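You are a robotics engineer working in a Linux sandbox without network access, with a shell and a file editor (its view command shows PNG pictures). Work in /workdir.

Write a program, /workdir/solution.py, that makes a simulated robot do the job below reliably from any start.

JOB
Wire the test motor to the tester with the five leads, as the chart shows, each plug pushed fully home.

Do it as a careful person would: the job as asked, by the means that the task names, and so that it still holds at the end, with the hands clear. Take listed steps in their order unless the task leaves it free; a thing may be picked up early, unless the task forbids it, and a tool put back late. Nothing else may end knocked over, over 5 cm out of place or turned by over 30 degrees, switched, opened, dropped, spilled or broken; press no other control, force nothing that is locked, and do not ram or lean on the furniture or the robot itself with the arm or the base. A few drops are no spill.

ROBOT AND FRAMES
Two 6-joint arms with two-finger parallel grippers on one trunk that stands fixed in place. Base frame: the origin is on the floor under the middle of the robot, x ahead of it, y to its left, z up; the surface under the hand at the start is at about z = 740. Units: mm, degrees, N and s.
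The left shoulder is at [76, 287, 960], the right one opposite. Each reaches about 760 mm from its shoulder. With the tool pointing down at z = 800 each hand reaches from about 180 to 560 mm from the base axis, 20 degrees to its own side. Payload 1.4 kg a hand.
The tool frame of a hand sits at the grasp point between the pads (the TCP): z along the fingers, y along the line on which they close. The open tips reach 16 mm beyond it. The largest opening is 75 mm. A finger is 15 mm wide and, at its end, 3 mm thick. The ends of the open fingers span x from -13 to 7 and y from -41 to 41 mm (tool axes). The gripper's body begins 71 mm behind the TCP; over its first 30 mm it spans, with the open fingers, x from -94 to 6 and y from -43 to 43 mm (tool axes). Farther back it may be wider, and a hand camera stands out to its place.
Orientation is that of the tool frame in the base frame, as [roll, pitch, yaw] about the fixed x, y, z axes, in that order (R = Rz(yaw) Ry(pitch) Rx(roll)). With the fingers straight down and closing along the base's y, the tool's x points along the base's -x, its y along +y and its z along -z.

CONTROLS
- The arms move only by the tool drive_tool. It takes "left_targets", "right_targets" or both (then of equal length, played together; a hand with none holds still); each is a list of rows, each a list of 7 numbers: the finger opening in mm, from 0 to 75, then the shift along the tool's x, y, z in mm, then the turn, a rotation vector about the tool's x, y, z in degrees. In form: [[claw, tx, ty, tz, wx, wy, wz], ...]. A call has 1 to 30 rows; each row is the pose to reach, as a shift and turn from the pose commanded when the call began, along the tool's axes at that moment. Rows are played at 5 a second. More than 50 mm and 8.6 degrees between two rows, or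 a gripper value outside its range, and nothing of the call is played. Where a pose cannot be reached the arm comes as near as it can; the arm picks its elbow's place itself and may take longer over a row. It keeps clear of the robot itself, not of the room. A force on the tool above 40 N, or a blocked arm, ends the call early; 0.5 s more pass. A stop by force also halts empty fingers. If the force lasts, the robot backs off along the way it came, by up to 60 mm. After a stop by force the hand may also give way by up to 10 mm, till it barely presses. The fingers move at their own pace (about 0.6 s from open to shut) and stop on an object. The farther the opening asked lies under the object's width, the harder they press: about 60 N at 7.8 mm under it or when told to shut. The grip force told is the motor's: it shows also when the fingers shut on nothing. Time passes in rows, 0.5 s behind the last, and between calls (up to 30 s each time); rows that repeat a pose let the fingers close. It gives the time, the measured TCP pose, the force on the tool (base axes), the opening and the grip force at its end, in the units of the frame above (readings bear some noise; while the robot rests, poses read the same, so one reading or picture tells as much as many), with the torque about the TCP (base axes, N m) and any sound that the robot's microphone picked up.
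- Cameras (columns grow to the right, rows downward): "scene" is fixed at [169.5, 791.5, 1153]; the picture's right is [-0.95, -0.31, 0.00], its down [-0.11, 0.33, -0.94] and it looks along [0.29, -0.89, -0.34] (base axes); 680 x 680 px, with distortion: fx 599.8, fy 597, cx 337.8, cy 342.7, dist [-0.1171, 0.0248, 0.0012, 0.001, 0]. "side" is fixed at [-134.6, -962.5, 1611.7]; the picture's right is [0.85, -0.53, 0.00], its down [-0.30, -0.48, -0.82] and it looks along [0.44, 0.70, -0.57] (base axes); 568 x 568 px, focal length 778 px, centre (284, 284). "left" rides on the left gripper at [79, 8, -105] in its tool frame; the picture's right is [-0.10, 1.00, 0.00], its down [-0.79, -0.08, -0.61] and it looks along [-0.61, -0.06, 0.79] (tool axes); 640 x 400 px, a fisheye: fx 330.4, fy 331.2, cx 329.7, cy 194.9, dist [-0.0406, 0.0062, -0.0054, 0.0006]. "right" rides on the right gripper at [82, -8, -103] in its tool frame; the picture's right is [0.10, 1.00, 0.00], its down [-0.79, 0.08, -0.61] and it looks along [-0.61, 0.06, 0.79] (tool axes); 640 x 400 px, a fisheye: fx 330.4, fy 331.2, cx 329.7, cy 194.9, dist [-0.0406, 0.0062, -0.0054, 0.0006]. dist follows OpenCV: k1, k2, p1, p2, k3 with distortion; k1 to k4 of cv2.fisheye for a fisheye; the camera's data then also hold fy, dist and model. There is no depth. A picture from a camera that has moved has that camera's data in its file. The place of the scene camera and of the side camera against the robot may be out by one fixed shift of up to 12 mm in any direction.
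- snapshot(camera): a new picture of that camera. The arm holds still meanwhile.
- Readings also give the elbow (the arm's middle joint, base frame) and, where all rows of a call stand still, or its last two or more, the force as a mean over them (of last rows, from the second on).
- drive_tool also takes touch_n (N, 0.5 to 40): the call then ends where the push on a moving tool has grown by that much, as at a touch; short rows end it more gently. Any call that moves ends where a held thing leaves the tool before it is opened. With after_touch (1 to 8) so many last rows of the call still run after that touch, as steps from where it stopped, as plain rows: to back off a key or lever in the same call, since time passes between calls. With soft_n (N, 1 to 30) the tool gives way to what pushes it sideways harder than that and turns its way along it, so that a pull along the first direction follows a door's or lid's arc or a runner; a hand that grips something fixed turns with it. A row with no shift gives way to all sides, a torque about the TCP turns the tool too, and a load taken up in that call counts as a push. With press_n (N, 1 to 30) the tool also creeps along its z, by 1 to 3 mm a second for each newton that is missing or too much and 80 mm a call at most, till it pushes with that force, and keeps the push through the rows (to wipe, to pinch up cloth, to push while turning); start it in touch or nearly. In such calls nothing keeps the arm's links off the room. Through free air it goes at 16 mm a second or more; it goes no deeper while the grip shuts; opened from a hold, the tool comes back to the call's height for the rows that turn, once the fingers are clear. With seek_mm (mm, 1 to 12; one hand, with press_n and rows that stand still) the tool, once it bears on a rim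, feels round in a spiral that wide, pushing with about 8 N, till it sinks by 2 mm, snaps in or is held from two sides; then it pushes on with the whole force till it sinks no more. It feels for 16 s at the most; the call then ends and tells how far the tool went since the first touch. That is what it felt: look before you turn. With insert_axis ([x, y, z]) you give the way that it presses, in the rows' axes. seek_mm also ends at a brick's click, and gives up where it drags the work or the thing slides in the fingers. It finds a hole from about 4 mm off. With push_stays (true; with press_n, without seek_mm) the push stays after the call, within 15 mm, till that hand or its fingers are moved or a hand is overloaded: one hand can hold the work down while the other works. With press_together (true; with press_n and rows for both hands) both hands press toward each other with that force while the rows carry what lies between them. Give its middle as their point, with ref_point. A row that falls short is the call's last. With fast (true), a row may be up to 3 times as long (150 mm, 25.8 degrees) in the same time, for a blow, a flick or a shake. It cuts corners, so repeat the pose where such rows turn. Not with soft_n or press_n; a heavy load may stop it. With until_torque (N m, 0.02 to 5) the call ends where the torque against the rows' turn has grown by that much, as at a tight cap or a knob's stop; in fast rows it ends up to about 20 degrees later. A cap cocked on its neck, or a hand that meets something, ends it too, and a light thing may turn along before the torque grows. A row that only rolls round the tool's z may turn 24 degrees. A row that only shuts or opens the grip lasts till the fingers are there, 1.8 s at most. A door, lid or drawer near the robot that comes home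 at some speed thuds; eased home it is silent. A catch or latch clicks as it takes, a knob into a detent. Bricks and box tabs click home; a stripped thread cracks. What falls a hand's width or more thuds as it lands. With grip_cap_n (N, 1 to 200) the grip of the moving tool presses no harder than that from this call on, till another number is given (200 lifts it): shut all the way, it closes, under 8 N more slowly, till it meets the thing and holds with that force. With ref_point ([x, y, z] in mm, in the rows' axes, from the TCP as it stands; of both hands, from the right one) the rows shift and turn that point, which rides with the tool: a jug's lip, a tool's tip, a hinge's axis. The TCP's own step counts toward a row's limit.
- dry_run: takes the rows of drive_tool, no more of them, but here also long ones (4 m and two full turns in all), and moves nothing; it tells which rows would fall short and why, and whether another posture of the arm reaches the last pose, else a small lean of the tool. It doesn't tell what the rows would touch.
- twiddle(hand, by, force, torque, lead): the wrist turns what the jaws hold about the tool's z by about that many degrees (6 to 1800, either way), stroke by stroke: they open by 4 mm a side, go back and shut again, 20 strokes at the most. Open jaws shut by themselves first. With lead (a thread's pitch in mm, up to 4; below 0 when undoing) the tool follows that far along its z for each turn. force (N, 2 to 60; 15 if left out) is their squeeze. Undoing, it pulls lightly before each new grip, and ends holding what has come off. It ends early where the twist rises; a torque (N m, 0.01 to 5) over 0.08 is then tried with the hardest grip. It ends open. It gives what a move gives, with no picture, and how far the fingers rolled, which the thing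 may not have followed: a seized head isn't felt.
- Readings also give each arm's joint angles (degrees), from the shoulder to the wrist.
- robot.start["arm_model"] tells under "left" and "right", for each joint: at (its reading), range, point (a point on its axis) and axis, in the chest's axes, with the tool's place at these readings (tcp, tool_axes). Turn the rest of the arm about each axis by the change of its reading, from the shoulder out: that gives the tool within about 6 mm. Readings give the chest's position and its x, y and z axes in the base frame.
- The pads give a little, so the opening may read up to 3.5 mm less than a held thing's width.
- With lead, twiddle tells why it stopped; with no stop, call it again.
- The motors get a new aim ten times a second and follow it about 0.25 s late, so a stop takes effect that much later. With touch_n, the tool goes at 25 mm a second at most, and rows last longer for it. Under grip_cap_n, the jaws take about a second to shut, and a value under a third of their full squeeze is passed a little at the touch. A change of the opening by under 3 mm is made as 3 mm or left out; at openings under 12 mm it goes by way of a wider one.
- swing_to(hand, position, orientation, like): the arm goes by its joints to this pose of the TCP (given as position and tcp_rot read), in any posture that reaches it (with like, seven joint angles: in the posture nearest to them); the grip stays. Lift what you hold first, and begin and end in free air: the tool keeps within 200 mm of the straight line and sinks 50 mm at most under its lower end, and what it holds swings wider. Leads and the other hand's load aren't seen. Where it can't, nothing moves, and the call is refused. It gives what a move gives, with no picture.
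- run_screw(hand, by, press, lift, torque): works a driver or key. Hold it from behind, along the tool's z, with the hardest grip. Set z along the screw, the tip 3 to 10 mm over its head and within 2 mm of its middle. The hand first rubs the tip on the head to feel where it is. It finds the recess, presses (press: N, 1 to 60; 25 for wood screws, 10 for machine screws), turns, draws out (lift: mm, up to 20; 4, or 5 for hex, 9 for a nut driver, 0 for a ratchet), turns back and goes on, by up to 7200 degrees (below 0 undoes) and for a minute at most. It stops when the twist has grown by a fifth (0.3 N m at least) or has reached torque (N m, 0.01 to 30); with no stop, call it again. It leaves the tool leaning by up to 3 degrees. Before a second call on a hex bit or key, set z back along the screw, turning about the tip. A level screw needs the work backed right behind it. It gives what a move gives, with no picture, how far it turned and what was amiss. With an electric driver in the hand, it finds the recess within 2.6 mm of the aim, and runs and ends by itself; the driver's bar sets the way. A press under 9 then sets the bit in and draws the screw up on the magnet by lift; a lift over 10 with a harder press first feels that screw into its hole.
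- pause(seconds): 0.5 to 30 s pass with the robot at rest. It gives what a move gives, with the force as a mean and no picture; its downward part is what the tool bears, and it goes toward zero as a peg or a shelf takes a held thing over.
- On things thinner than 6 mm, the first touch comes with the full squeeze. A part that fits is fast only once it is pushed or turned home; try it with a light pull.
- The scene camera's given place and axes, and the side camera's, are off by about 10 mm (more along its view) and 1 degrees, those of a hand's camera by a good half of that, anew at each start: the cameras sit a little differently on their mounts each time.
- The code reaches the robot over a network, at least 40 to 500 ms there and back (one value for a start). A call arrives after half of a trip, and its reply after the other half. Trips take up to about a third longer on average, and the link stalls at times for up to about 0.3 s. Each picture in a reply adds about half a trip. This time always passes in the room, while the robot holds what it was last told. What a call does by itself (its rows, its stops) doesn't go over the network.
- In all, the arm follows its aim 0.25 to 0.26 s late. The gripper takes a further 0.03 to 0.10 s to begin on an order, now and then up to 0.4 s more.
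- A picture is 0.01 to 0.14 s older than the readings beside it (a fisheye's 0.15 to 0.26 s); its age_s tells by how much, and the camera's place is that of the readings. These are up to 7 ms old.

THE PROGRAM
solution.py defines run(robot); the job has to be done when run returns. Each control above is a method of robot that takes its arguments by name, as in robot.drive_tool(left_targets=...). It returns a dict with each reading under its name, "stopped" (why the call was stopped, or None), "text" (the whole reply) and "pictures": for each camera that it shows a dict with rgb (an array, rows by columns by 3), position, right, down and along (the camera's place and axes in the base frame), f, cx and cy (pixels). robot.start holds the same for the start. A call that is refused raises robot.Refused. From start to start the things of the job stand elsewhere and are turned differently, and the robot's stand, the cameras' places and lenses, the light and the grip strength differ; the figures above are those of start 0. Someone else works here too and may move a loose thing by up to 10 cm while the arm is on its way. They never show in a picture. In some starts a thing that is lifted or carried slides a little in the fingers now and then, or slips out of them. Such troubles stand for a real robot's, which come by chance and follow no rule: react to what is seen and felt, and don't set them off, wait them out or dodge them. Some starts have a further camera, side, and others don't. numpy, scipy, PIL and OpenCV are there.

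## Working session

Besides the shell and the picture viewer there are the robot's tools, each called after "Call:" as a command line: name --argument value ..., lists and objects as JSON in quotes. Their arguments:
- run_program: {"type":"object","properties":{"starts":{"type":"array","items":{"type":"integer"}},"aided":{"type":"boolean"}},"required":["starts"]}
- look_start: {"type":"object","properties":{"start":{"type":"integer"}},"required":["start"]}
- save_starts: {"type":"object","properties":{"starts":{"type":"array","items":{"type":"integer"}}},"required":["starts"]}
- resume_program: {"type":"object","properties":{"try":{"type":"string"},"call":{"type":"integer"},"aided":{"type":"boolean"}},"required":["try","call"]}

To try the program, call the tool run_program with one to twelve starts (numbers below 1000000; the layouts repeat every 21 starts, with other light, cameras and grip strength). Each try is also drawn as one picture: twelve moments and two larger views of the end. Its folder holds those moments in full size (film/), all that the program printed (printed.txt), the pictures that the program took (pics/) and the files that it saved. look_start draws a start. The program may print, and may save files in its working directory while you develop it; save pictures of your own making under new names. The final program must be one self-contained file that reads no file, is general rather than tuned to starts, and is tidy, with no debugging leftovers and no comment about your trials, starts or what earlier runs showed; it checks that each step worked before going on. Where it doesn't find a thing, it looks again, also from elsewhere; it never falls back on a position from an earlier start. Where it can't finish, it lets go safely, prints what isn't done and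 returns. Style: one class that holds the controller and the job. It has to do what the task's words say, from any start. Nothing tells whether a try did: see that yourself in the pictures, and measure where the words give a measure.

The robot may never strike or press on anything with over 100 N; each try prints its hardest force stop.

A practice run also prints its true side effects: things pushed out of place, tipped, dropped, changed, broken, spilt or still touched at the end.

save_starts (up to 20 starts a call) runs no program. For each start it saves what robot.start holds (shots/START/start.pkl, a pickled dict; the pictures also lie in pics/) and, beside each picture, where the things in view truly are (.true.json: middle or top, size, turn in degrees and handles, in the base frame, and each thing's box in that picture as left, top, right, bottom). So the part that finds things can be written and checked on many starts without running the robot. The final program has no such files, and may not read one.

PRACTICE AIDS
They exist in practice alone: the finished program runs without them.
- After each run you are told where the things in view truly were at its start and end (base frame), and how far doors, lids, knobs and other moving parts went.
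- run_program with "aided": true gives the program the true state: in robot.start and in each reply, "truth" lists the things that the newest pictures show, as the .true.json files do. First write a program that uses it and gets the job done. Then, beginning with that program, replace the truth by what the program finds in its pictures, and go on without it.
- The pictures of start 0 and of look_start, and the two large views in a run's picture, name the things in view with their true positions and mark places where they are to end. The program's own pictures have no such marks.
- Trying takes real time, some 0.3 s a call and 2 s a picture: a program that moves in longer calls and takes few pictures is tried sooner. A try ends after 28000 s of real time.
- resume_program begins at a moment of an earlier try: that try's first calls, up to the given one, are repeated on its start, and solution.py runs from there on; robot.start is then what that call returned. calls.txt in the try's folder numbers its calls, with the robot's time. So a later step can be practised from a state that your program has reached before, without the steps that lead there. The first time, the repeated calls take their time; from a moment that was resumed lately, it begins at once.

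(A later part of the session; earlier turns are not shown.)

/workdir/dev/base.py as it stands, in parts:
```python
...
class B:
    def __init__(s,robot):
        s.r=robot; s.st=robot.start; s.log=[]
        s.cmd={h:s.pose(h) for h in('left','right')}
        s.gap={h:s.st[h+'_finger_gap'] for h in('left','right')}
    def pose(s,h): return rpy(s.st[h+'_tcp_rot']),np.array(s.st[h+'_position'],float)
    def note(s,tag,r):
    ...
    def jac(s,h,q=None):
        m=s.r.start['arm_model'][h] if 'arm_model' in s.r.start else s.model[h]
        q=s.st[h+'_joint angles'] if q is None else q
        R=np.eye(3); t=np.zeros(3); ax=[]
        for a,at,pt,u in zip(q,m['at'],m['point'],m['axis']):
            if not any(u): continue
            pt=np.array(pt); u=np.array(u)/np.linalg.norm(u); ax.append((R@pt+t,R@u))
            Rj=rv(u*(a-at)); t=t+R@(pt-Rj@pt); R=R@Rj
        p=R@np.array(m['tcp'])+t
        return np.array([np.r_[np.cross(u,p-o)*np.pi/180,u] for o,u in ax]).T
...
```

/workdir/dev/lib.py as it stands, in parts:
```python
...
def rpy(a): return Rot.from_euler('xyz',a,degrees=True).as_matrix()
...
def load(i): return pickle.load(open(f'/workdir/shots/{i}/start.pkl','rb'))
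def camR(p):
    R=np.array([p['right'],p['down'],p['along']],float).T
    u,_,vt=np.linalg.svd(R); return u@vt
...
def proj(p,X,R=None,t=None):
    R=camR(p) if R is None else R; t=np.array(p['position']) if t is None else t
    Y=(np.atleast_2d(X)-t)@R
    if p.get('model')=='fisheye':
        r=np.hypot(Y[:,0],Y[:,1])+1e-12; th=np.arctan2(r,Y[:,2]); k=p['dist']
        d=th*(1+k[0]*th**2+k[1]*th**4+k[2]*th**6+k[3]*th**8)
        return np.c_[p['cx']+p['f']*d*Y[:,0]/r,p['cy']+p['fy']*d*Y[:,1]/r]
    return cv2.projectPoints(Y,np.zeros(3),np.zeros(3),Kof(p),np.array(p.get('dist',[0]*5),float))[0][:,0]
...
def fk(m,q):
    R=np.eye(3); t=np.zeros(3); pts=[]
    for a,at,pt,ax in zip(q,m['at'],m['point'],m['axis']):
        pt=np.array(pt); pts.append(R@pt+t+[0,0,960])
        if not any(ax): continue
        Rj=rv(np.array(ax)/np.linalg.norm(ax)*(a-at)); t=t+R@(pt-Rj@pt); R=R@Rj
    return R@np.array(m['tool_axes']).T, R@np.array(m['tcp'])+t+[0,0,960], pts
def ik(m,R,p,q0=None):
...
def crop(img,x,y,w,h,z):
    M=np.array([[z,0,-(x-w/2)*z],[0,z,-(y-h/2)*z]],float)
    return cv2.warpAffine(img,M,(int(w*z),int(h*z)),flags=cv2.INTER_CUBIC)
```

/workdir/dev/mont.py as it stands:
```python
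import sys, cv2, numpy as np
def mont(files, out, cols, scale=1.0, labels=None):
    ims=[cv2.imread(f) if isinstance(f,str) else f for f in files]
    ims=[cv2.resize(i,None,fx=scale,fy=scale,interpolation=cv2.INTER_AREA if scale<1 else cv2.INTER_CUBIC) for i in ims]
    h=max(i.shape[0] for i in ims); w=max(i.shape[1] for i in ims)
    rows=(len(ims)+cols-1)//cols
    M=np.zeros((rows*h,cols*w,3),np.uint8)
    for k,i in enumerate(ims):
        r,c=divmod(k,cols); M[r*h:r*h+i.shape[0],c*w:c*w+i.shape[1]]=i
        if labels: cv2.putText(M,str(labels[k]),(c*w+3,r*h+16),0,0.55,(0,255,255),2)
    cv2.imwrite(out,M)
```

View /workdir/view/a.png

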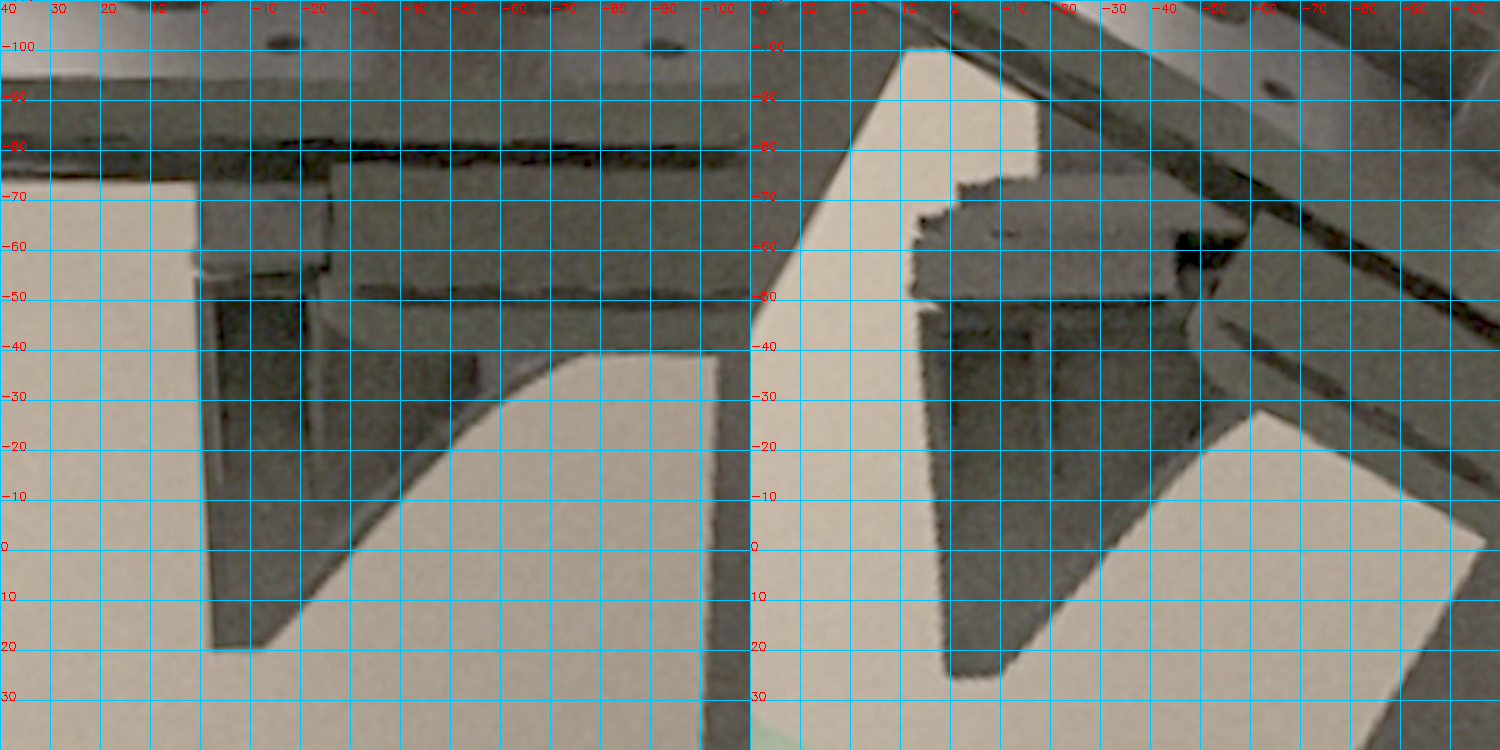

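```bash
cd /workdir; python3 - <<'E'
import sys; sys.path.insert(0,'dev')
from mont import mont
from lib import *
rows=[]
for i in range(40):
    s=load(i); row=[]
    for h in ('left','right'):
        T=json.load(open(f'shots/{i}/pics/000_{h}.true.json'))['things']; img=s['pictures'][h]['rgb'][:,:,::-1].copy()
        for c in ('brown','red','yellow','green','blue'):
            ts=[t for t in T if t['name']==c+' plug' and 'box' in t]
            if not ts: row.append(np.zeros((48,80,3),np.uint8)); continue
            t=max(ts,key=lambda t:(t['box'][2]-t['box'][0]))
            b=t['box']; row.append(crop(img,(b[0]+b[2])/2,(b[1]+b[3])/2,50,30,1.6))
    rows+=row
mont(rows,'view/a.png',20,1)
E
```

```text
(no output)
```

View /workdir/view/a.png

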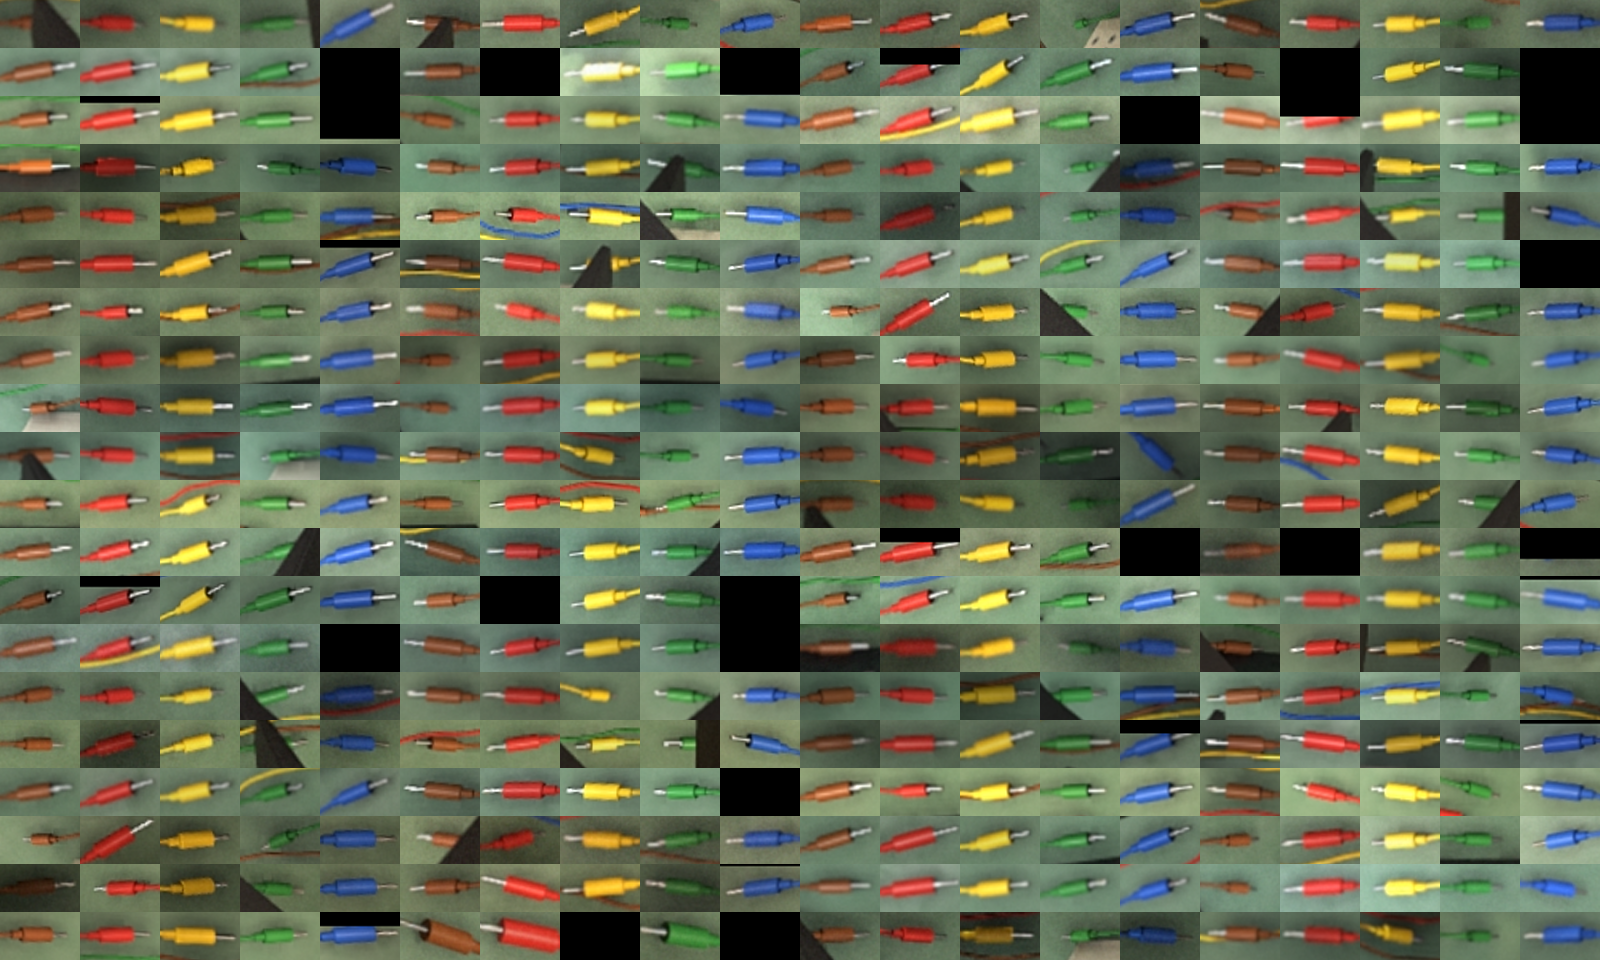

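```bash
cd /workdir; python3 - <<'E'
import sys; sys.path.insert(0,'dev')
from lib import *
np.set_printoptions(precision=2,suppress=True,linewidth=160)
D={c:[] for c in ('brown','red','yellow','green','blue','table')}
im=np.full((900,1800,3),255,np.uint8)
col=dict(brown=(30,70,140),red=(0,0,255),yellow=(0,200,230),green=(0,180,0),blue=(255,0,0),table=(90,90,90))
for i in range(40):
    s=load(i)
    for h in ('left','right'):
        T=json.load(open(f'shots/{i}/pics/000_{h}.true.json'))['things']; img=s['pictures'][h]['rgb']
        hsv=cv2.cvtColor(img,cv2.COLOR_RGB2HSV).astype(float)
        m=(hsv[...,0]>35)&(hsv[...,0]<85)&(hsv[...,1]>30)&(hsv[...,2]>60)
        tb=np.median(img[m],0); D['table'].append(np.r_[tb,tb,i])
        for t in T:
            if 'plug' not in t['name'] or 'box' not in t: continue
            b=t['box']
            if b[2]-b[0]<30 or b[1]<=0: continue
            x,y=(b[0]+b[2])//2,(b[1]+b[3])//2
            v=np.median(img[y-1:y+2,x-2:x+3].reshape(-1,3),0)
            if np.ptp(v)<25 and v.max()<100: continue
            D[t['name'].split()[0]].append(np.r_[v,tb,i])
T0=np.median(np.array(D['table'])[:,:3],0); print('table',T0)
for c,v in D.items():
    v=np.array(v)
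    for k,w in enumerate((v[:,:3],v[:,:3]*T0/v[:,3:6]*(v[:,3:6].sum(1)/T0.sum())[:,None])):
        hs=cv2.cvtColor((w/255).astype(np.float32)[None],cv2.COLOR_RGB2HSV)[0]; hs[:,0]=(hs[:,0]+60)%360-60
        print(c,k,len(v),'H',np.percentile(hs[:,0],[0,3,50,97,100]),'S',np.percentile(hs[:,1],[0,3,50,97,100]),'V',np.percentile(hs[:,2],[0,3,50,97,100]))
E
```

```text
table [112.  132.5 105. ]
brown 0 71 H [17.92 18.78 21.   23.11 24.  ] S [0.45 0.47 0.58 0.71 0.73] V [0.24 0.42 0.6  0.88 0.95]
brown 1 71 H [19.11 19.69 21.01 23.23 24.12] S [0.47 0.5  0.58 0.7  0.7 ] V [0.23 0.42 0.6  0.85 0.97]
red 0 81 H [0.42 0.47 3.56 5.95 6.47] S [0.59 0.61 0.7  0.81 0.83] V [0.52 0.55 0.85 1.   1.  ]
red 1 81 H [2.03 2.46 3.57 4.83 5.48] S [0.58 0.61 0.7  0.8  0.8 ] V [0.53 0.55 0.86 1.01 1.06]
yellow 0 83 H [39.59 40.66 49.23 60.   65.22] S [0.1  0.47 0.74 0.87 0.89] V [0.48 0.61 0.95 1.   1.  ]
yellow 1 83 H [39.21 42.5  48.83 63.9  66.02] S [0.15 0.46 0.74 0.86 0.88] V [0.46 0.62 0.95 1.05 1.08]
green 0 61 H [104.71 107.93 117.86 130.52 131.16] S [0.36 0.39 0.47 0.57 0.58] V [0.33 0.41 0.62 0.84 0.98]
green 1 61 H [109.34 114.25 117.83 121.48 122.86] S [0.37 0.38 0.46 0.55 0.57] V [0.34 0.42 0.62 0.85 0.99]
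blue 0 70 H [216.07 219.37 221.56 223.72 224.48] S [0.51 0.52 0.63 0.74 0.76] V [0.4  0.42 0.76 1.   1.  ]
blue 1 70 H [213.54 218.56 221.74 223.37 224.52] S [0.5  0.51 0.63 0.72 0.75] V [0.39 0.43 0.76 0.99 1.01]
table 0 80 H [ 77.42  83.63 104.72 136.48 145.38] S [0.16 0.17 0.21 0.27 0.28] V [0.37 0.42 0.52 0.65 0.69]
table 1 80 H [104.73 104.73 104.73 104.73 104.73] S [0.21 0.21 0.21 0.21 0.21] V [0.36 0.42 0.52 0.66 0.69]
```

```bash
cd /workdir
cat > dev/fing.py <<'E'
import sys; sys.path.insert(0,'dev')
from mont import mont
from lib import *
from scipy.optimize import least_squares
np.set_printoptions(precision=2,suppress=True,linewidth=160)
log=pickle.load(open('runs/004_start0/log.pkl','rb'))
views=[]
for tag,r in log:
    if tag=='go': st=r
    else:
        h=tag.split()[1]; p=r['pictures'][h]; R=rpy(st[h+'_tcp_rot']); t=np.array(st[h+'_position'])
        views.append((h,p,R.T@camR(p),R.T@(p['position']-t),st[h+'_finger_gap']))
out=[]
for h,p,R,t,g in [views[k] for k in (0,3,5,2,4)]:
    print(h,t,g)
    # rectify onto the fingers' back face x=6.5
    ys=np.arange(75,-75,-0.2); zs=np.arange(-50,35,0.2); Y,Z=np.meshgrid(ys,zs)
    uv=proj(p,np.c_[0*Y.ravel()+6.5,Y.ravel(),Z.ravel()],R,t).reshape(*Y.shape,2).astype(np.float32)
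    im=cv2.remap(p['rgb'][:,:,::-1].copy(),uv[...,0],uv[...,1],cv2.INTER_CUBIC); im=(255*(im/255.)**0.5).astype(np.uint8)
    for k in range(25,750,50): cv2.line(im,(k,0),(k,749),(255,200,0),1); cv2.putText(im,'%d'%round(ys[k]),(k,12),0,.4,(0,0,255))
    for k in range(0,425,50): cv2.line(im,(0,k),(749,k),(255,200,0),1); cv2.putText(im,'%d'%round(zs[k]),(0,k),0,.4,(0,0,255))
    out.append(im)
mont(out[:1]+out[2:],'view/a.png',2,1)
E
python3 dev/fing.py
```

```text
right [  81.12   -8.13 -102.33] 75.0
right [  81.98   -7.12 -103.29] 75.0
right [  82.15   -7.43 -103.07] 30.4
left [  79.19    7.55 -105.26] 74.2
left [  79.      7.7  -105.19] 30.4
```

View /workdir/view/a.png

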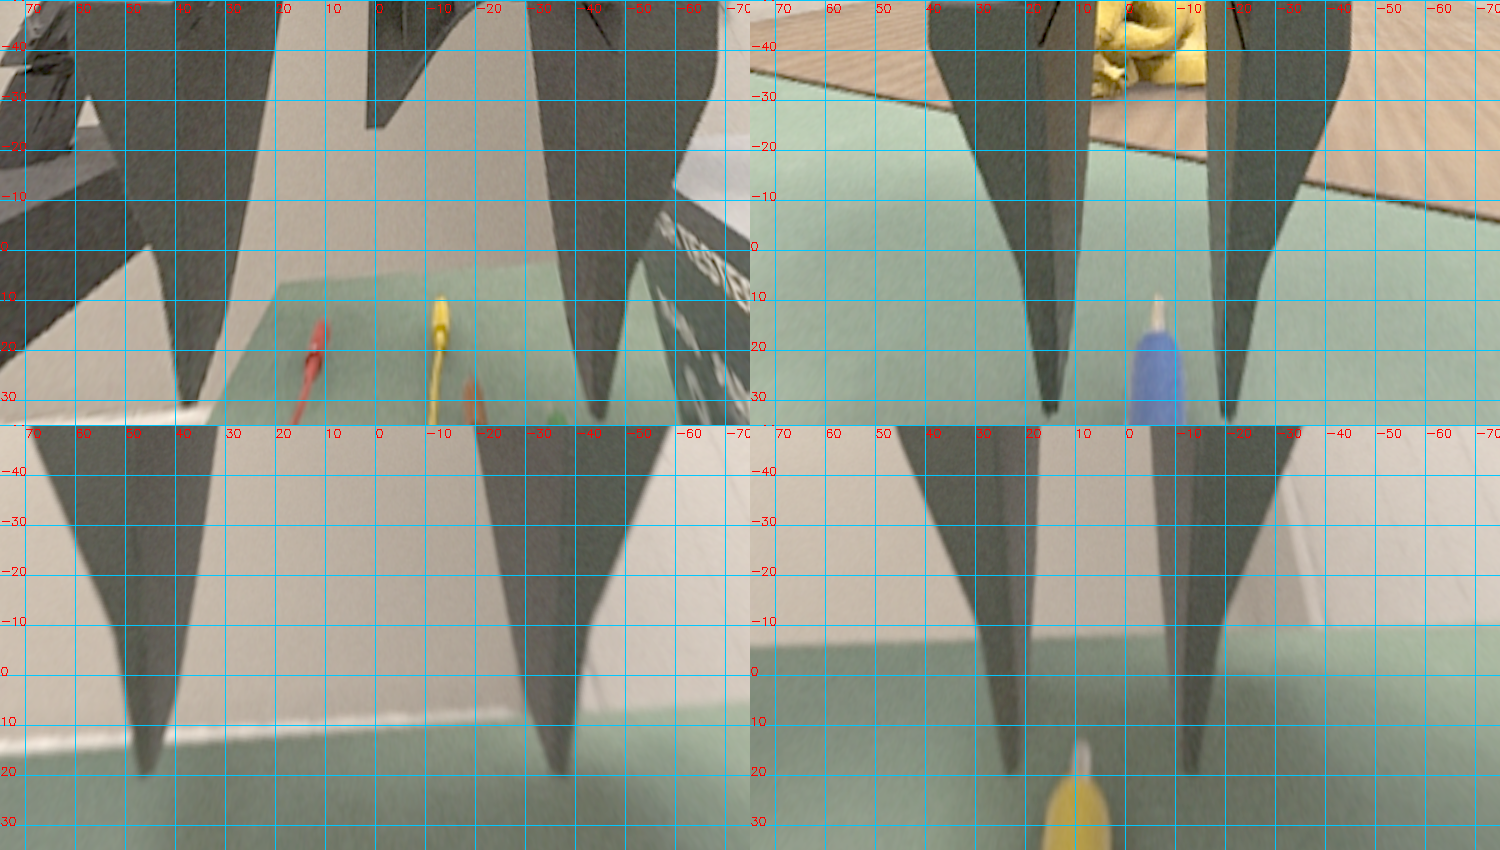

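```bash
cd /workdir; cat > dev/core.py <<'E'
"""Wire the test motor to the tester with five banana leads, guided by the hand cameras."""
from types import SimpleNamespace

import cv2
import numpy as np
from scipy.optimize import least_squares
from scipy.spatial.transform import Rotation


class Wiring:
    HANDS = ("left", "right")
    JOINTS = [0, 1, 3, 4, 5, 6]
    UP = np.array([0.0, 0.0, 1.0])
    TABLE = 740.0
    SOCKET_Z = TABLE + 45.0
    PITCH, RING, HOLE = 45.0, 7.0, 2.1
    RADIUS, HALF, PIN = 6.5, 15.0, 16.0
    LYING_Z = TABLE + RADIUS
    FINGERTIP = np.array([6.5, 0.0, 16.0])
    TILT = 38.0
    BENCH_RGB = np.array([112.0, 132.5, 105.0])
    # Per colour: hue range, least saturation, and the RGB mix that brings out its outline.
    COLOURS = {"brown": (13, 31, 0.38, (1, -1, 0)), "red": (-12, 11, 0.48, (1, -1, 0)),
               "yellow": (35, 70, 0.40, (0.5, 0.5, -1)), "green": (104, 138, 0.34, (-0.5, 1, -0.5)),
               "blue": (200, 240, 0.38, (-0.5, -0.5, 1))}

    def __init__(self, robot):
        self.robot = robot
        self.state = robot.start
        self.model = robot.start["arm_model"]
        self.aim = {h: self.reading(h) for h in self.HANDS}
        self.opening = {h: 75.0 for h in self.HANDS}
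        self.offsets = {h: np.zeros(6) for h in self.HANDS}
        self.mount, self.gain = {}, {}
        for h in self.HANDS:
            picture = robot.start["pictures"][h]
            R, p = self.reading(h)
            axes = Rotation.from_matrix(np.array([picture[k] for k in ("right", "down", "along")]).T)
            self.mount[h] = R.T @ axes.as_matrix(), R.T @ (picture["position"] - p)
            self.gain[h] = np.ones(3)

    # ------------------------------------------------------------------ geometry

    @staticmethod
    def turn(degrees):
        return cv2.Rodrigues(np.radians(np.asarray(degrees, float)))[0]

    @staticmethod
    def turned(R):
        return Rotation.from_matrix(R).as_rotvec(degrees=True)

    @staticmethod
    def unit(v):
        return v / np.linalg.norm(v, axis=-1, keepdims=True)

    def frame(self, yaw, pitch=0.0, roll=0.0):
        """Axes whose x points along a heading, raised by pitch."""
        return self.turn([0, 0, yaw]) @ self.turn([0, -pitch, 0]) @ self.turn([roll, 0, 0])

    def tool(self, yaw, tilt, roll=0.0):
        """Fingers down, then leant towards the heading by tilt and rolled about the heading."""
        return self.frame(yaw, 0, roll) @ self.turn([0, -tilt, 0]) @ np.diag([-1.0, 1.0, -1.0])

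    def shifted(self, pose, twist):
        return self.turn(twist[3:]) @ pose[0], pose[1] + twist[:3]

    def twist(self, start, end):
        return np.r_[end[1] - start[1], self.turned(end[0] @ start[0].T)]

    # ------------------------------------------------------------------ arm model

    def joints(self, hand):
        return np.array(self.state[hand + "_joint angles"])[self.JOINTS]

    def chain(self, hand, q):
        """Tool pose and Jacobian (per degree) at the joint angles q."""
        model = self.model[hand]
        R, t, points, axes = np.eye(3), np.array(self.state["chest position"]), [], []
        for angle, j in zip(q, self.JOINTS):
            point, axis = np.array(model["point"][j]), self.unit(np.array(model["axis"][j]))
            points.append(R @ point + t)
            axes.append(R @ axis)
            step = self.turn(axis * (angle - model["at"][j]))
            R, t = R @ step, t + R @ (point - step @ point)
        tcp = R @ model["tcp"] + t
        jacobian = np.c_[np.radians(np.cross(axes, tcp - points)), axes].T
        return (R @ np.array(model["tool_axes"]).T, tcp), jacobian

    def solve(self, hand, pose):
        """Joint angles for a pose, and the degrees left to the nearest joint limit."""
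        low, high = np.array(self.model[hand]["range"])[self.JOINTS].T
        side = 1 if hand == "left" else -1
        bearing = np.degrees(np.arctan2(300 - side * pose[1][1], pose[1][0] - 60))
        q = np.array([bearing, 35.0, 105.0, 35.0, 90.0, 0.0])
        weight = np.array([1, 1, 1, 3, 3, 3.0])
        for _ in range(30):
            reached, jacobian = self.chain(hand, q)
            error, jacobian = self.twist(reached, pose) * weight, jacobian * weight[:, None]
            if np.linalg.norm(error) < 0.3:
                return q, min(np.min(q - low), np.min(high - q), q[2] - 18)
            step = np.linalg.solve(jacobian.T @ jacobian + 0.02 * np.eye(6), jacobian.T @ error)
            q += step * min(1, 30 / np.abs(step).max())
        return q, -90.0

    def reading(self, hand):
        R = Rotation.from_euler("xyz", self.state[hand + "_tcp_rot"], degrees=True).as_matrix()
        return R, np.array(self.state[hand + "_position"], float)

    def pose(self, hand):
        """Where the tool is, with the joints' calibrated offsets added to the reading."""
        return self.shifted(self.reading(hand), self.chain(hand, self.joints(hand))[1] @ self.offsets[hand])

    # ------------------------------------------------------------------ pictures

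    def look(self, hand):
        return self.view(hand, self.robot.snapshot(camera=hand)["pictures"][hand])

    def view(self, hand, picture):
        rgb = cv2.GaussianBlur(picture["rgb"].astype(np.float32), (0, 0), 0.7) * self.gain[hand]
        view = SimpleNamespace(hand=hand, rgb=rgb.astype(np.float32), tool=self.pose(hand),
                               reading=self.reading(hand), jacobian=self.chain(hand, self.joints(hand))[1],
                               gap=self.state[hand + "_finger_gap"], dist=picture["dist"],
                               focal=np.array([picture["f"], picture["fy"]]),
                               centre=np.array([picture["cx"], picture["cy"]]))
        view.grey = np.log(view.rgb.mean(axis=2) + 12)
        return view

    def camera(self, view):
        (R, p), (Rc, pc) = view.tool, self.mount[view.hand]
        return R @ Rc, p + R @ pc

    @staticmethod
    def bend(view, angle):
        return 1 + sum(k * angle ** (2 * n + 2) for n, k in enumerate(view.dist))

    def project(self, view, points):
        R, p = self.camera(view)
        local = (points - p) @ R
        off = np.hypot(local[..., :1], local[..., 1:2]) + 1e-9
        angle = np.minimum(np.arctan2(off, local[..., 2:]), 1.5)
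        return view.centre + view.focal * local[..., :2] / off * angle * self.bend(view, angle)

    def rays(self, view, pixels):
        flat = (pixels - view.centre) / view.focal
        off = angle = np.linalg.norm(flat, axis=-1, keepdims=True) + 1e-9
        for _ in range(6):
            angle = off / self.bend(view, angle)
        return np.concatenate([flat / off * np.sin(angle), np.cos(angle)], axis=-1) @ self.camera(view)[0].T

    def on_level(self, view, pixels, z):
        origin, rays = self.camera(view)[1], self.rays(view, pixels)
        return origin + rays * (z - origin[2]) / np.minimum(rays[..., 2:], -0.02)

    @staticmethod
    def sample(image, pixels, outside=0.0):
        grid = pixels.reshape(-1, pixels.shape[-2], 2).astype(np.float32)
        values = cv2.remap(image, grid, None, cv2.INTER_LINEAR, borderValue=[outside] * 4)
        return values.reshape(pixels.shape[:-1] + image.shape[2:])

    def balance(self, view):
        """Set the camera's colour gains so that the bench top shows its known colour."""
        hue, saturation, value = cv2.split(cv2.cvtColor(view.rgb, cv2.COLOR_RGB2HSV))
        bench = (hue > 70) & (hue < 170) & (saturation > 0.12) & (value > 60) & (value < 220)
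        seen = np.median(view.rgb[bench], axis=0)
        change = self.BENCH_RGB / seen * seen.sum() / self.BENCH_RGB.sum()
        self.gain[view.hand] = self.gain[view.hand] * change
        view.rgb = (view.rgb * change).astype(np.float32)

    def mask(self, view, colour):
        low, high, least, _ = self.COLOURS[colour]
        hue, saturation, value = cv2.split(cv2.cvtColor(view.rgb, cv2.COLOR_RGB2HSV))
        found = ((hue - low) % 360 < high - low) & (saturation > least) & (value * saturation > 17)
        return found.astype(np.float32)

    def edges(self, image, pixels, normals, reach):
        """Along each normal: where the image falls most steeply, and by how much per pixel."""
        steps = np.arange(-reach - 1.5, reach + 1.6, 0.5)
        profile = self.sample(image, pixels[:, None] + normals[:, None] * steps[:, None], np.nan)
        fall = np.nan_to_num(profile[:, :-2] - profile[:, 2:])
        steps = steps[1:-1]
        liking = np.exp(-0.5 * (steps / (reach + 0.5)) ** 2)
        peak = 2 + np.argmax((fall * liking)[:, 2:-2], axis=1)
        window = peak[:, None] + np.arange(-2, 3)
        near = np.take_along_axis(fall, window, axis=1)
        weight = np.maximum(near - 0.6 * near[:, 2:3], 0) + 1e-9
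        return (weight * steps[window]).sum(axis=1) / weight.sum(axis=1), near[:, 2]

    def fit(self, view, outline, sigma, reaches):
        """Adjust a model until its outline lies on the picture's edges.

        outline(x) gives a function from parameters to 3D points, and per point: a point just
        outside the outline, a step along it, the image to search and the least fall that counts.
        Returns the parameters and which points found their edge."""
        x = np.zeros(len(sigma))
        for reach in reaches:
            place, beyond, along, image, least = outline(x)
            points = place(x)
            pixels = self.project(view, points)
            normals = self.unit(self.project(view, points + along) - pixels)[:, ::-1] * [1, -1]
            normals *= np.sign(np.sum((self.project(view, beyond) - pixels) * normals, axis=1))[:, None]
            shift, fall = self.edges(image, pixels, normals, reach)
            seen = fall > (least(pixels + normals * shift[:, None], normals) if callable(least) else least)
            slopes = np.array([np.sum((self.project(view, place(x + 0.01 * s * e)) - pixels) * normals, axis=1)
                               for s, e in zip(sigma, np.eye(len(x)))]).T * 100
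            step = np.zeros(len(x))
            for _ in range(6):
                miss = shift - slopes @ step
                weight = seen / (1 + (miss / (0.3 * reach)) ** 2)
                step = np.linalg.solve((slopes.T * weight) @ slopes + np.eye(len(x)),
                                       (slopes.T * weight) @ shift - x / sigma)
            x = x + step * sigma
        return x, seen & (np.abs(miss) < 1.0)

    # ------------------------------------------------------------------ fingers

    def calibrate_mount(self, view):
        """Correct the camera's place on the hand from the outline of the open fingers."""
        R, p = view.tool
        lines = [((6.5, 3, 14), (6.5, 8, -13), (0, 1, 0)), ((6.5, 8, -13), (6.5, 17, -35), (0, 1, 0)),
                 ((-6.3, 0, 14), (-35, 0, -19), (0, -1, 0)), ((6.5, 0.5, 16), (6.5, 2.5, 16), (0, 0, 1))]
        points, beyond, along = [], [], []
        for side in (1, -1):
            for (a, b, out), count in zip(lines, (14, 10, 18, 5)):
                line = np.linspace(a, b, count) + [0, view.gap / 2, 0]
                points.append(line * [1, side, 1])
                beyond.append((line + out) * [1, side, 1])
                along.append(np.tile(np.subtract(b, a) * [1, side, 1] * 0.02, (count, 1)))
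        points, beyond, along = (np.vstack(v) @ R.T for v in (points, beyond, along))
        Rc = self.camera(view)[0]
        span = np.arange(-16, 16.1, 1.0)
        shifts = np.stack(np.meshgrid(span, span, span[::4]), axis=-1).reshape(-1, 1, 3) @ Rc.T
        outward = beyond - points
        contrast = [self.sample(view.grey, self.project(view, p + shifts + points + outward * s)) for s in (1, -1)]
        start = p + shifts[np.argmax(np.clip(contrast[0] - contrast[1], -0.2, 0.5).sum(axis=1)), 0]
        x, found = self.fit(view, lambda x: (lambda y: start + y + points, start + x + beyond, along, -view.grey, 0.05),
                            np.full(3, 5.0), (4, 3, 2, 2))
        if found.mean() > 0.55:
            self.mount[view.hand] = self.mount[view.hand][0], self.mount[view.hand][1] - R.T @ (start + x - p)
        return found.mean()

    # ------------------------------------------------------------------ plugs

    def silhouette(self, eye, back, front, radius):
        """Outline of a cylinder along x as seen from eye: points, points beyond them, steps along it."""
        facing = np.arctan2(eye[2], eye[1])
        limb = np.arccos(radius / max(np.hypot(eye[1], eye[2]), radius + 0.1))
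        rows = []
        for angle in (facing - limb, facing + limb):
            radial = np.array([0, np.cos(angle), np.sin(angle)])
            rows += [([s, 0, 0] + radius * radial, radial, [0.3, 0, 0]) for s in np.linspace(back + 1, front - 1, 14)]
        for end, sign in ((back, -1), (front, 1)):
            cap_seen = sign * (eye[0] - end) > 0
            first, last = (facing + limb, facing - limb + 2 * np.pi) if cap_seen else (facing - limb, facing + limb)
            for angle in np.linspace(first, last, 18)[1:-1]:
                radial = np.array([0, np.cos(angle), np.sin(angle)])
                rows.append(([end, 0, 0] + (radius - 0.3) * radial, radial + [sign, 0, 0],
                             [0, -0.3 * radial[2], 0.3 * radial[1]]))
        points, outward, along = (np.array(v, float) for v in zip(*rows))
        return points, points + 0.3 * outward, along

    def fit_plug(self, view, colour, plug, sigma, reaches=(5, 4, 3, 2, 2)):
        """Refine a plug's pose (x towards the pin, origin amid the body); sigma is for xyz, pitch and yaw."""
        mask = self.mask(view, colour)
        image = view.rgb @ np.array(self.COLOURS[colour][3], np.float32)

        def posed(x):
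            return plug[0] @ self.frame(x[4], x[3]), plug[1] + plug[0] @ x[:3]

        def least(pixels, normals):
            inside = self.sample(mask, pixels - 2.5 * normals) > 0.4
            outside = self.sample(mask, pixels + 3.5 * normals) < 0.6
            return np.where(inside & outside, 1.5, np.inf)

        def outline(x):
            R, p = posed(x)
            points, beyond, along = self.silhouette(R.T @ (self.camera(view)[1] - p), -self.HALF, self.HALF, self.RADIUS)
            return lambda y: points @ posed(y)[0].T + posed(y)[1], beyond @ R.T + p, along @ R.T, image, least

        x, found = self.fit(view, outline, np.array(sigma, float), reaches)
        return posed(x), found

    def likeness(self, view, mask, R, p):
        """How well plugs at the poses R[i], p[i] match a colour mask; 1 is perfect."""
        eye = self.unit(self.camera(view)[1] - p)
        axis = R[..., 0]
        across = self.unit(np.cross(eye, axis))
        stretch = np.abs(np.sum(eye * axis, axis=-1, keepdims=True))
        stretch = np.minimum(stretch / np.sqrt(1.0001 - stretch ** 2), 5) * self.RADIUS

        def share(spots, push=0):
            points = np.stack([p + axis * (s + push * stretch) + across * w for s, w in spots], axis=-2)
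            return self.sample(mask, self.project(view, points)).mean(axis=-1)

        body = share([(s, w) for s in (-13, -7, 0, 7, 13) for w in (-4, 0, 4)])
        flanks = share([(s, w) for s in (-12, -4, 4, 12) for w in (-10, 10)])
        ahead = share([(s, w) for s in (19, 23, 28) for w in (-3, 0, 3)], 1)
        tail = share([(-18, 0), (-21, 0), (-24, 0)], -0.7)
        shoulders = share([(s, w) for s in (-20, -24) for w in (-6.5, 6.5)], -0.7)
        return 0.75 * body + 0.25 * tail - 0.7 * flanks - 0.5 * ahead - 0.25 * shoulders

    def lying_plugs(self, view, colour):
        """Plugs of a colour that lie on the bench, best first, as (likeness, pose)."""
        mask = self.mask(view, colour)
        solid = cv2.morphologyEx(mask.astype(np.uint8), cv2.MORPH_CLOSE, np.ones((2, 2), np.uint8))
        depth = cv2.distanceTransform(solid, cv2.DIST_L2, 5)
        rows, columns = np.nonzero(depth > 2.1)
        if not len(rows):
            return []
        spots = self.on_level(view, np.c_[columns, rows], self.LYING_Z)
        distance = np.linalg.norm(spots - self.camera(view)[1], axis=1)
        thick = depth[rows, columns] * distance / view.focal[0]
        keep = (thick > 3.6) & (thick < 11) & (distance < 700)
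        spots, thick = spots[keep], thick[keep]
        headings = np.array([self.frame(yaw) for yaw in range(0, 360, 10)])
        grid = np.array([[a, b, 0] for a in (-12, -8, -4, 0, 4, 8, 12) for b in (-2, 0, 2)], float)
        plugs = []
        while len(spots) and len(plugs) < 10:
            spot = spots[np.argmax(thick)]
            spot = spots[np.linalg.norm(spots - spot, axis=1) < 22].mean(axis=0)
            R = np.repeat(headings, len(grid), axis=0)
            p = spot + np.einsum("hij,gj->hgi", headings, grid).reshape(-1, 3)
            score = self.likeness(view, mask, R, p)
            best = np.argmax(score)
            plugs.append((score[best], (R[best], p[best])))
            keep = np.linalg.norm(spots - spot, axis=1) > 26
            keep[np.argmax(thick)] = False
            spots, thick = spots[keep], thick[keep]
        return sorted((plug for plug in plugs if plug[0] > 0.45), key=lambda plug: -plug[0])
E
cat > dev/off.py <<'E'
import sys,importlib; sys.path.insert(0,'/workdir/dev')
from lib import *
from mont import mont
from types import SimpleNamespace
np.set_printoptions(precision=2,suppress=True,linewidth=170)
def mk(start,mod='core'):
    W=importlib.import_module(mod).Wiring
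    return W(SimpleNamespace(start=start))
def spy(w):
    """record the outline of the last fit"""
    f=w.fit; w.drawn=[]
    def g(view,outline,sigma,reaches,*a,**k):
        x,found=f(view,outline,sigma,reaches,*a,**k)[:2]
        w.drawn.append((w.project(view,outline(x)[0](x)),found)); return x,found
    w.fit=g
def draw(view,items,z=4,box=None,size=(110,110)):
    if box is None:
        c=np.vstack([i[0] for i in items]); c=(c.min(0)+c.max(0))/2
    else: c=np.array(box,float)
    im=crop((255*(np.clip(view.rgb,0,255)/255)**.8).astype(np.uint8)[:,:,::-1].copy(),c[0],c[1],size[0],size[1],z)
    for px,fd in items:
        for q,f in zip(px,fd):
            u=(q-c+np.array(size)/2)*z
            cv2.circle(im,(int(u[0]*16),int(u[1]*16)),20,(255,255,255) if f else (255,0,255),-1,cv2.LINE_AA,4)
    return im[::-1,::-1].copy()
E
python3 - <<'E'
import sys,time; sys.path.insert(0,'dev')
from off import *
ims=[];E=[]
for i in range(40):
    s=load(i); w=mk(s); spy(w)
    for h in w.HANDS:
        v=w.view(h,s['pictures'][h]); w.balance(v); m0=w.mount[h][1].copy(); t=time.time(); q=w.calibrate_mount(v)
        d=w.mount[h][0].T@(w.mount[h][1]-m0); E.append(np.r_[d,q])
        if i<6: ims.append(draw(v,w.drawn[-1:],2,size=(320,130))); print(i,h,d,round(q,2),round(time.time()-t,2))
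E=np.array(E); print(np.sort(E[:,3])); g=E[E[:,3]>.55]; print(g.mean(0),g.std(0),np.abs(g).max(0))
mont(ims,'view/a.png',3,1)
E
```

```text
0 left [-4.42  0.84  8.05] 0.74 0.18
0 right [ 2.9   8.58 -3.27] 0.66 0.13
1 left [ 5.   -4.12  6.97] 0.81 0.13
1 right [ 0.1  -5.2   5.13] 0.67 0.13
2 left [-0.11 -4.95 -3.11] 0.76 0.13
2 right [-2.3  -4.14 -0.57] 0.71 0.12
3 left [-5.67 -2.81 14.59] 0.82 0.13
3 right [ 4.78 -2.04  3.61] 0.74 0.12
4 left [ 0.5  -6.9  -1.49] 0.7 0.13
4 right [ 3.53  1.86 -5.27] 0.71 0.13
5 left [-3.23 -5.64 14.13] 0.83 0.14
5 right [-4.02  1.61  9.26] 0.78 0.13
[0.48 0.55 0.55 0.6  0.6  0.61 0.61 0.61 0.61 0.62 0.64 0.64 0.64 0.66 0.66 0.67 0.67 0.67 0.67 0.67 0.68 0.68 0.68 0.69 0.69 0.69 0.69 0.69 0.7  0.7  0.7  0.71 0.71
 0.71 0.71 0.71 0.71 0.72 0.72 0.72 0.72 0.73 0.73 0.73 0.73 0.74 0.74 0.74 0.74 0.74 0.74 0.76 0.76 0.76 0.76 0.76 0.76 0.77 0.77 0.77 0.78 0.78 0.78 0.78 0.8  0.81
 0.81 0.81 0.81 0.81 0.81 0.82 0.83 0.83 0.83 0.84 0.85 0.86 0.87 0.88]
[ 0.43 -1.71  1.55  0.73] [3.7  3.85 6.84 0.07] [ 8.42 10.48 18.59  0.88]
```

View /workdir/view/a.png

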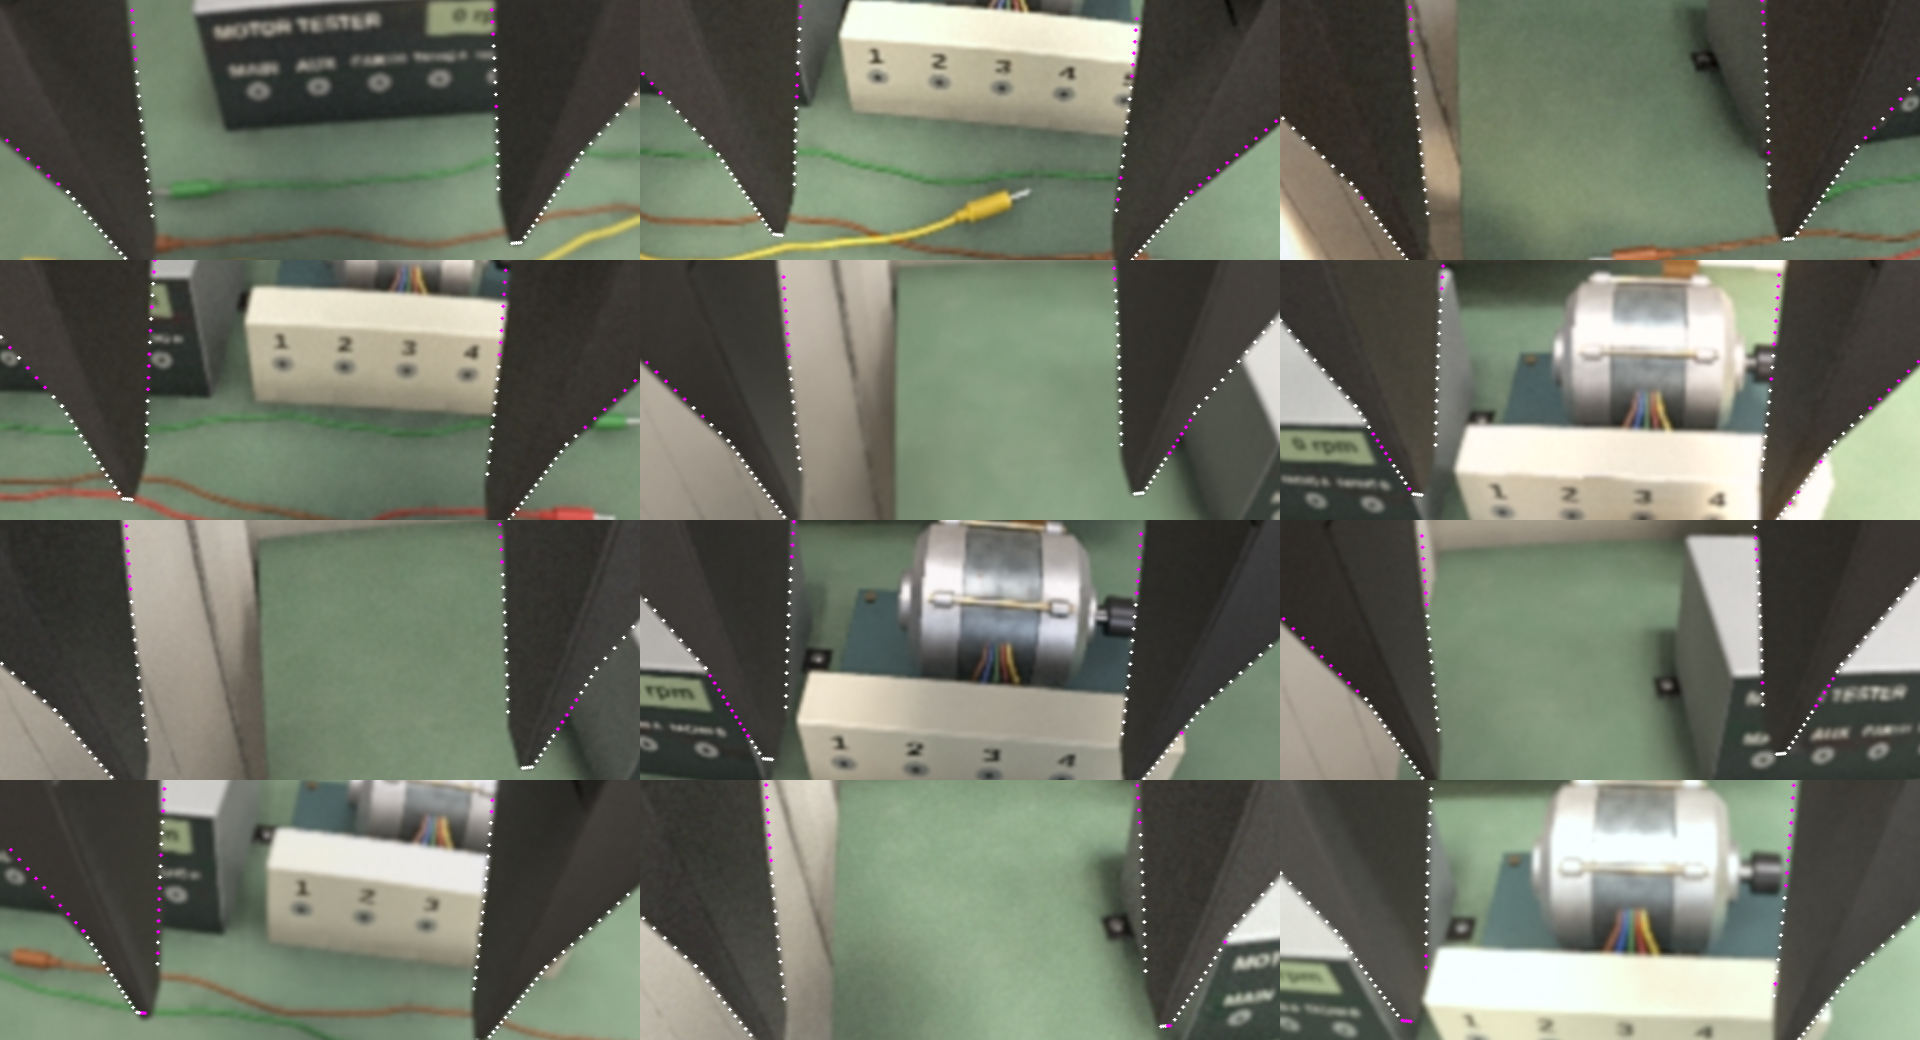

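```bash
cd /workdir; cat >> dev/core.py <<'E'

    # ------------------------------------------------------------------ motion

    def drive(self, paths, **options):
        """Play lists of commanded poses, one list per hand; returns why it stopped early, if it did."""
        count = max(len(path) for path in paths.values())
        for first in range(0, count, 30):
            rows = {}
            for hand, path in paths.items():
                part = (path + path[-1:] * count)[first:min(first + 30, count)]
                R0, p0 = self.aim[hand]
                rows[hand + "_targets"] = [[float(self.opening[hand]), *(R0.T @ (p - p0)).tolist(),
                                            *self.turned(R0.T @ R).tolist()] for R, p in part]
                self.aim[hand] = part[-1]
            self.state = self.robot.drive_tool(**rows, **options)
            if self.state["stopped"]:
                for hand in paths:
                    self.aim[hand] = self.reading(hand)
                return self.state["stopped"]
        return None

    def line(self, start, end, step=40.0):
        twist = self.twist(start, end)
        count = int(max(np.linalg.norm(twist[:3]) / step, np.linalg.norm(twist[3:]) / 7.0)) + 1
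        return [self.shifted(start, twist * k / count) for k in range(1, count + 1)]

    def route(self, hand, poses, step=40.0):
        """Commanded poses that take the tool through the given true poses."""
        path = [self.aim[hand]]
        for pose in poses:
            error = self.chain(hand, self.solve(hand, pose)[0])[1] @ self.offsets[hand]
            path += self.line(path[-1], self.shifted(pose, -error), step)
        return path[1:]

    def move(self, hand, *poses, step=40.0, **options):
        return self.drive({hand: self.route(hand, poses, step)}, **options)

    def push(self, hand, twist, step=40.0, **options):
        """Shift the commanded pose."""
        twist = np.r_[twist, np.zeros(6 - len(twist))]
        return self.drive({hand: self.line(self.aim[hand], self.shifted(self.aim[hand], twist), step)}, **options)

    def grip(self, hand, opening):
        self.opening[hand] = opening
        self.drive({hand: [self.aim[hand]] * 2})
        return self.state[hand + "_finger_gap"]
E
cat > dev/dbg.py <<'E'


import pickle, time
np.set_printoptions(precision=1, suppress=True, linewidth=170)
class Spy:
    def __init__(s, robot):
        s.r = robot; s.start = robot.start; s.Refused = robot.Refused; s.n = 0; s.log = []; s.truth = robot.start.get('truth'); s.w = None
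    def __getattr__(s, name):
        def call(**k):
            r = getattr(s.r, name)(**k); s.n += 1
            if 'truth' in r and r['truth']: s.truth = r['truth']
            s.log.append((s.n, name, k, {a: b for a, b in r.items() if a != 'pictures'}))
            return r
        return call
    def plug(s, colour, near):
        T = s.truth['things'] if isinstance(s.truth, dict) else s.truth
        ts = [t for t in T if t['name'] == colour + ' plug']
        if not ts: return None
        t = min(ts, key=lambda t: np.linalg.norm(np.array(t['centre']) - near))
        lead = [l for l in T if l['name'] == colour + ' lead']
        e = min(lead[0]['corners'], key=lambda k: np.linalg.norm(np.array(k) - t['centre'])) if lead else None
        return t['centre'], 'tilt', t['tilt'], 'tail', e
    def save(s):
        pickle.dump(s.log, open('log.pkl', 'wb'))
def st(w, h, tag=''):
    r = w.state; R, p = w.reading(h)
    print(' #%d %s %s t=%.0f read' % (w.robot.n, tag, h, r['time_s']), p, 'aim-read', w.aim[h][1] - p, 'F', r[h + '_wrist_force'], 'gap', r[h + '_finger_gap'], r[h + '_grip_force'], r['stopped'])
def ang(R):
    a = R[:, 0]; return np.degrees([np.arctan2(a[1], a[0]), np.arcsin(a[2])])
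E
cat > dev/exp.py <<'E'
def run(robot):
    robot=Spy(robot); w=Wiring(robot); A=np.array
    for h in w.HANDS:
        v=w.view(h,robot.start['pictures'][h]); w.balance(v); print(w.calibrate_mount(v), w.mount[h][1])
    for h,colour,pos,yaw in (('left','yellow',A([409,344,746.5]),86),('right','blue',A([429,-446,746.5]),-77)):
        plug=(w.frame(yaw),pos); w.opening[h]=32
        def target(plug,lift):
            y=ang(plug[0])[0]; R=w.tool(y,38)
            return R, plug[1]-w.frame(y)[:,0]*7+[0,0,lift-6.5]-R@w.FINGERTIP
        w.move(h,target(plug,120),target(plug,45)); st(w,h)
        for lift in (22,10):
            v=w.look(h); c=w.lying_plugs(v,colour); print([(round(s,2),p[1],ang(p[0])) for s,p in c])
            plug,f=w.fit_plug(v,colour,c[0][1],(10,5,10,2,10)); print('fit',plug[1],ang(plug[0]),f.mean(),robot.plug(colour,plug[1]))
            w.push(h,w.twist(w.pose(h),target(plug,lift))); st(w,h)
        v=w.look(h); plug,f=w.fit_plug(v,colour,plug,(10,5,10,2,10)); print('fit',plug[1],ang(plug[0]),f.mean())
        w.push(h,[0,0,-30],step=4,touch_n=3); st(w,h,'touch'); print(w.state['text'][:400])
        R,p=w.pose(h); print('fingertip',p+R@w.FINGERTIP)
        v=w.look(h); plug,f=w.fit_plug(v,colour,plug,(10,5,10,2,10)); print('fit',plug[1],ang(plug[0]),f.mean())
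        w.push(h,[0,0,0]); st(w,h,'hold')
        w.grip(h,0); st(w,h,'grip')
        w.push(h,[0,0,60]); st(w,h,'lift')
        v=w.look(h); R,p=w.pose(h); F=R@w.tool(0,38).T
        plug=(F,p+R@w.FINGERTIP+F@[7,0,6.5]); plug,f=w.fit_plug(v,colour,plug,(5,2,4,5,2))
        print('held',F.T@(plug[1]-p-R@w.FINGERTIP),ang(F.T@plug[0]),f.mean(),plug[1],ang(plug[0]),robot.plug(colour,plug[1]))
    robot.save()
E
cat dev/core.py dev/dbg.py dev/exp.py > solution.py
```

```text
(no output)
```

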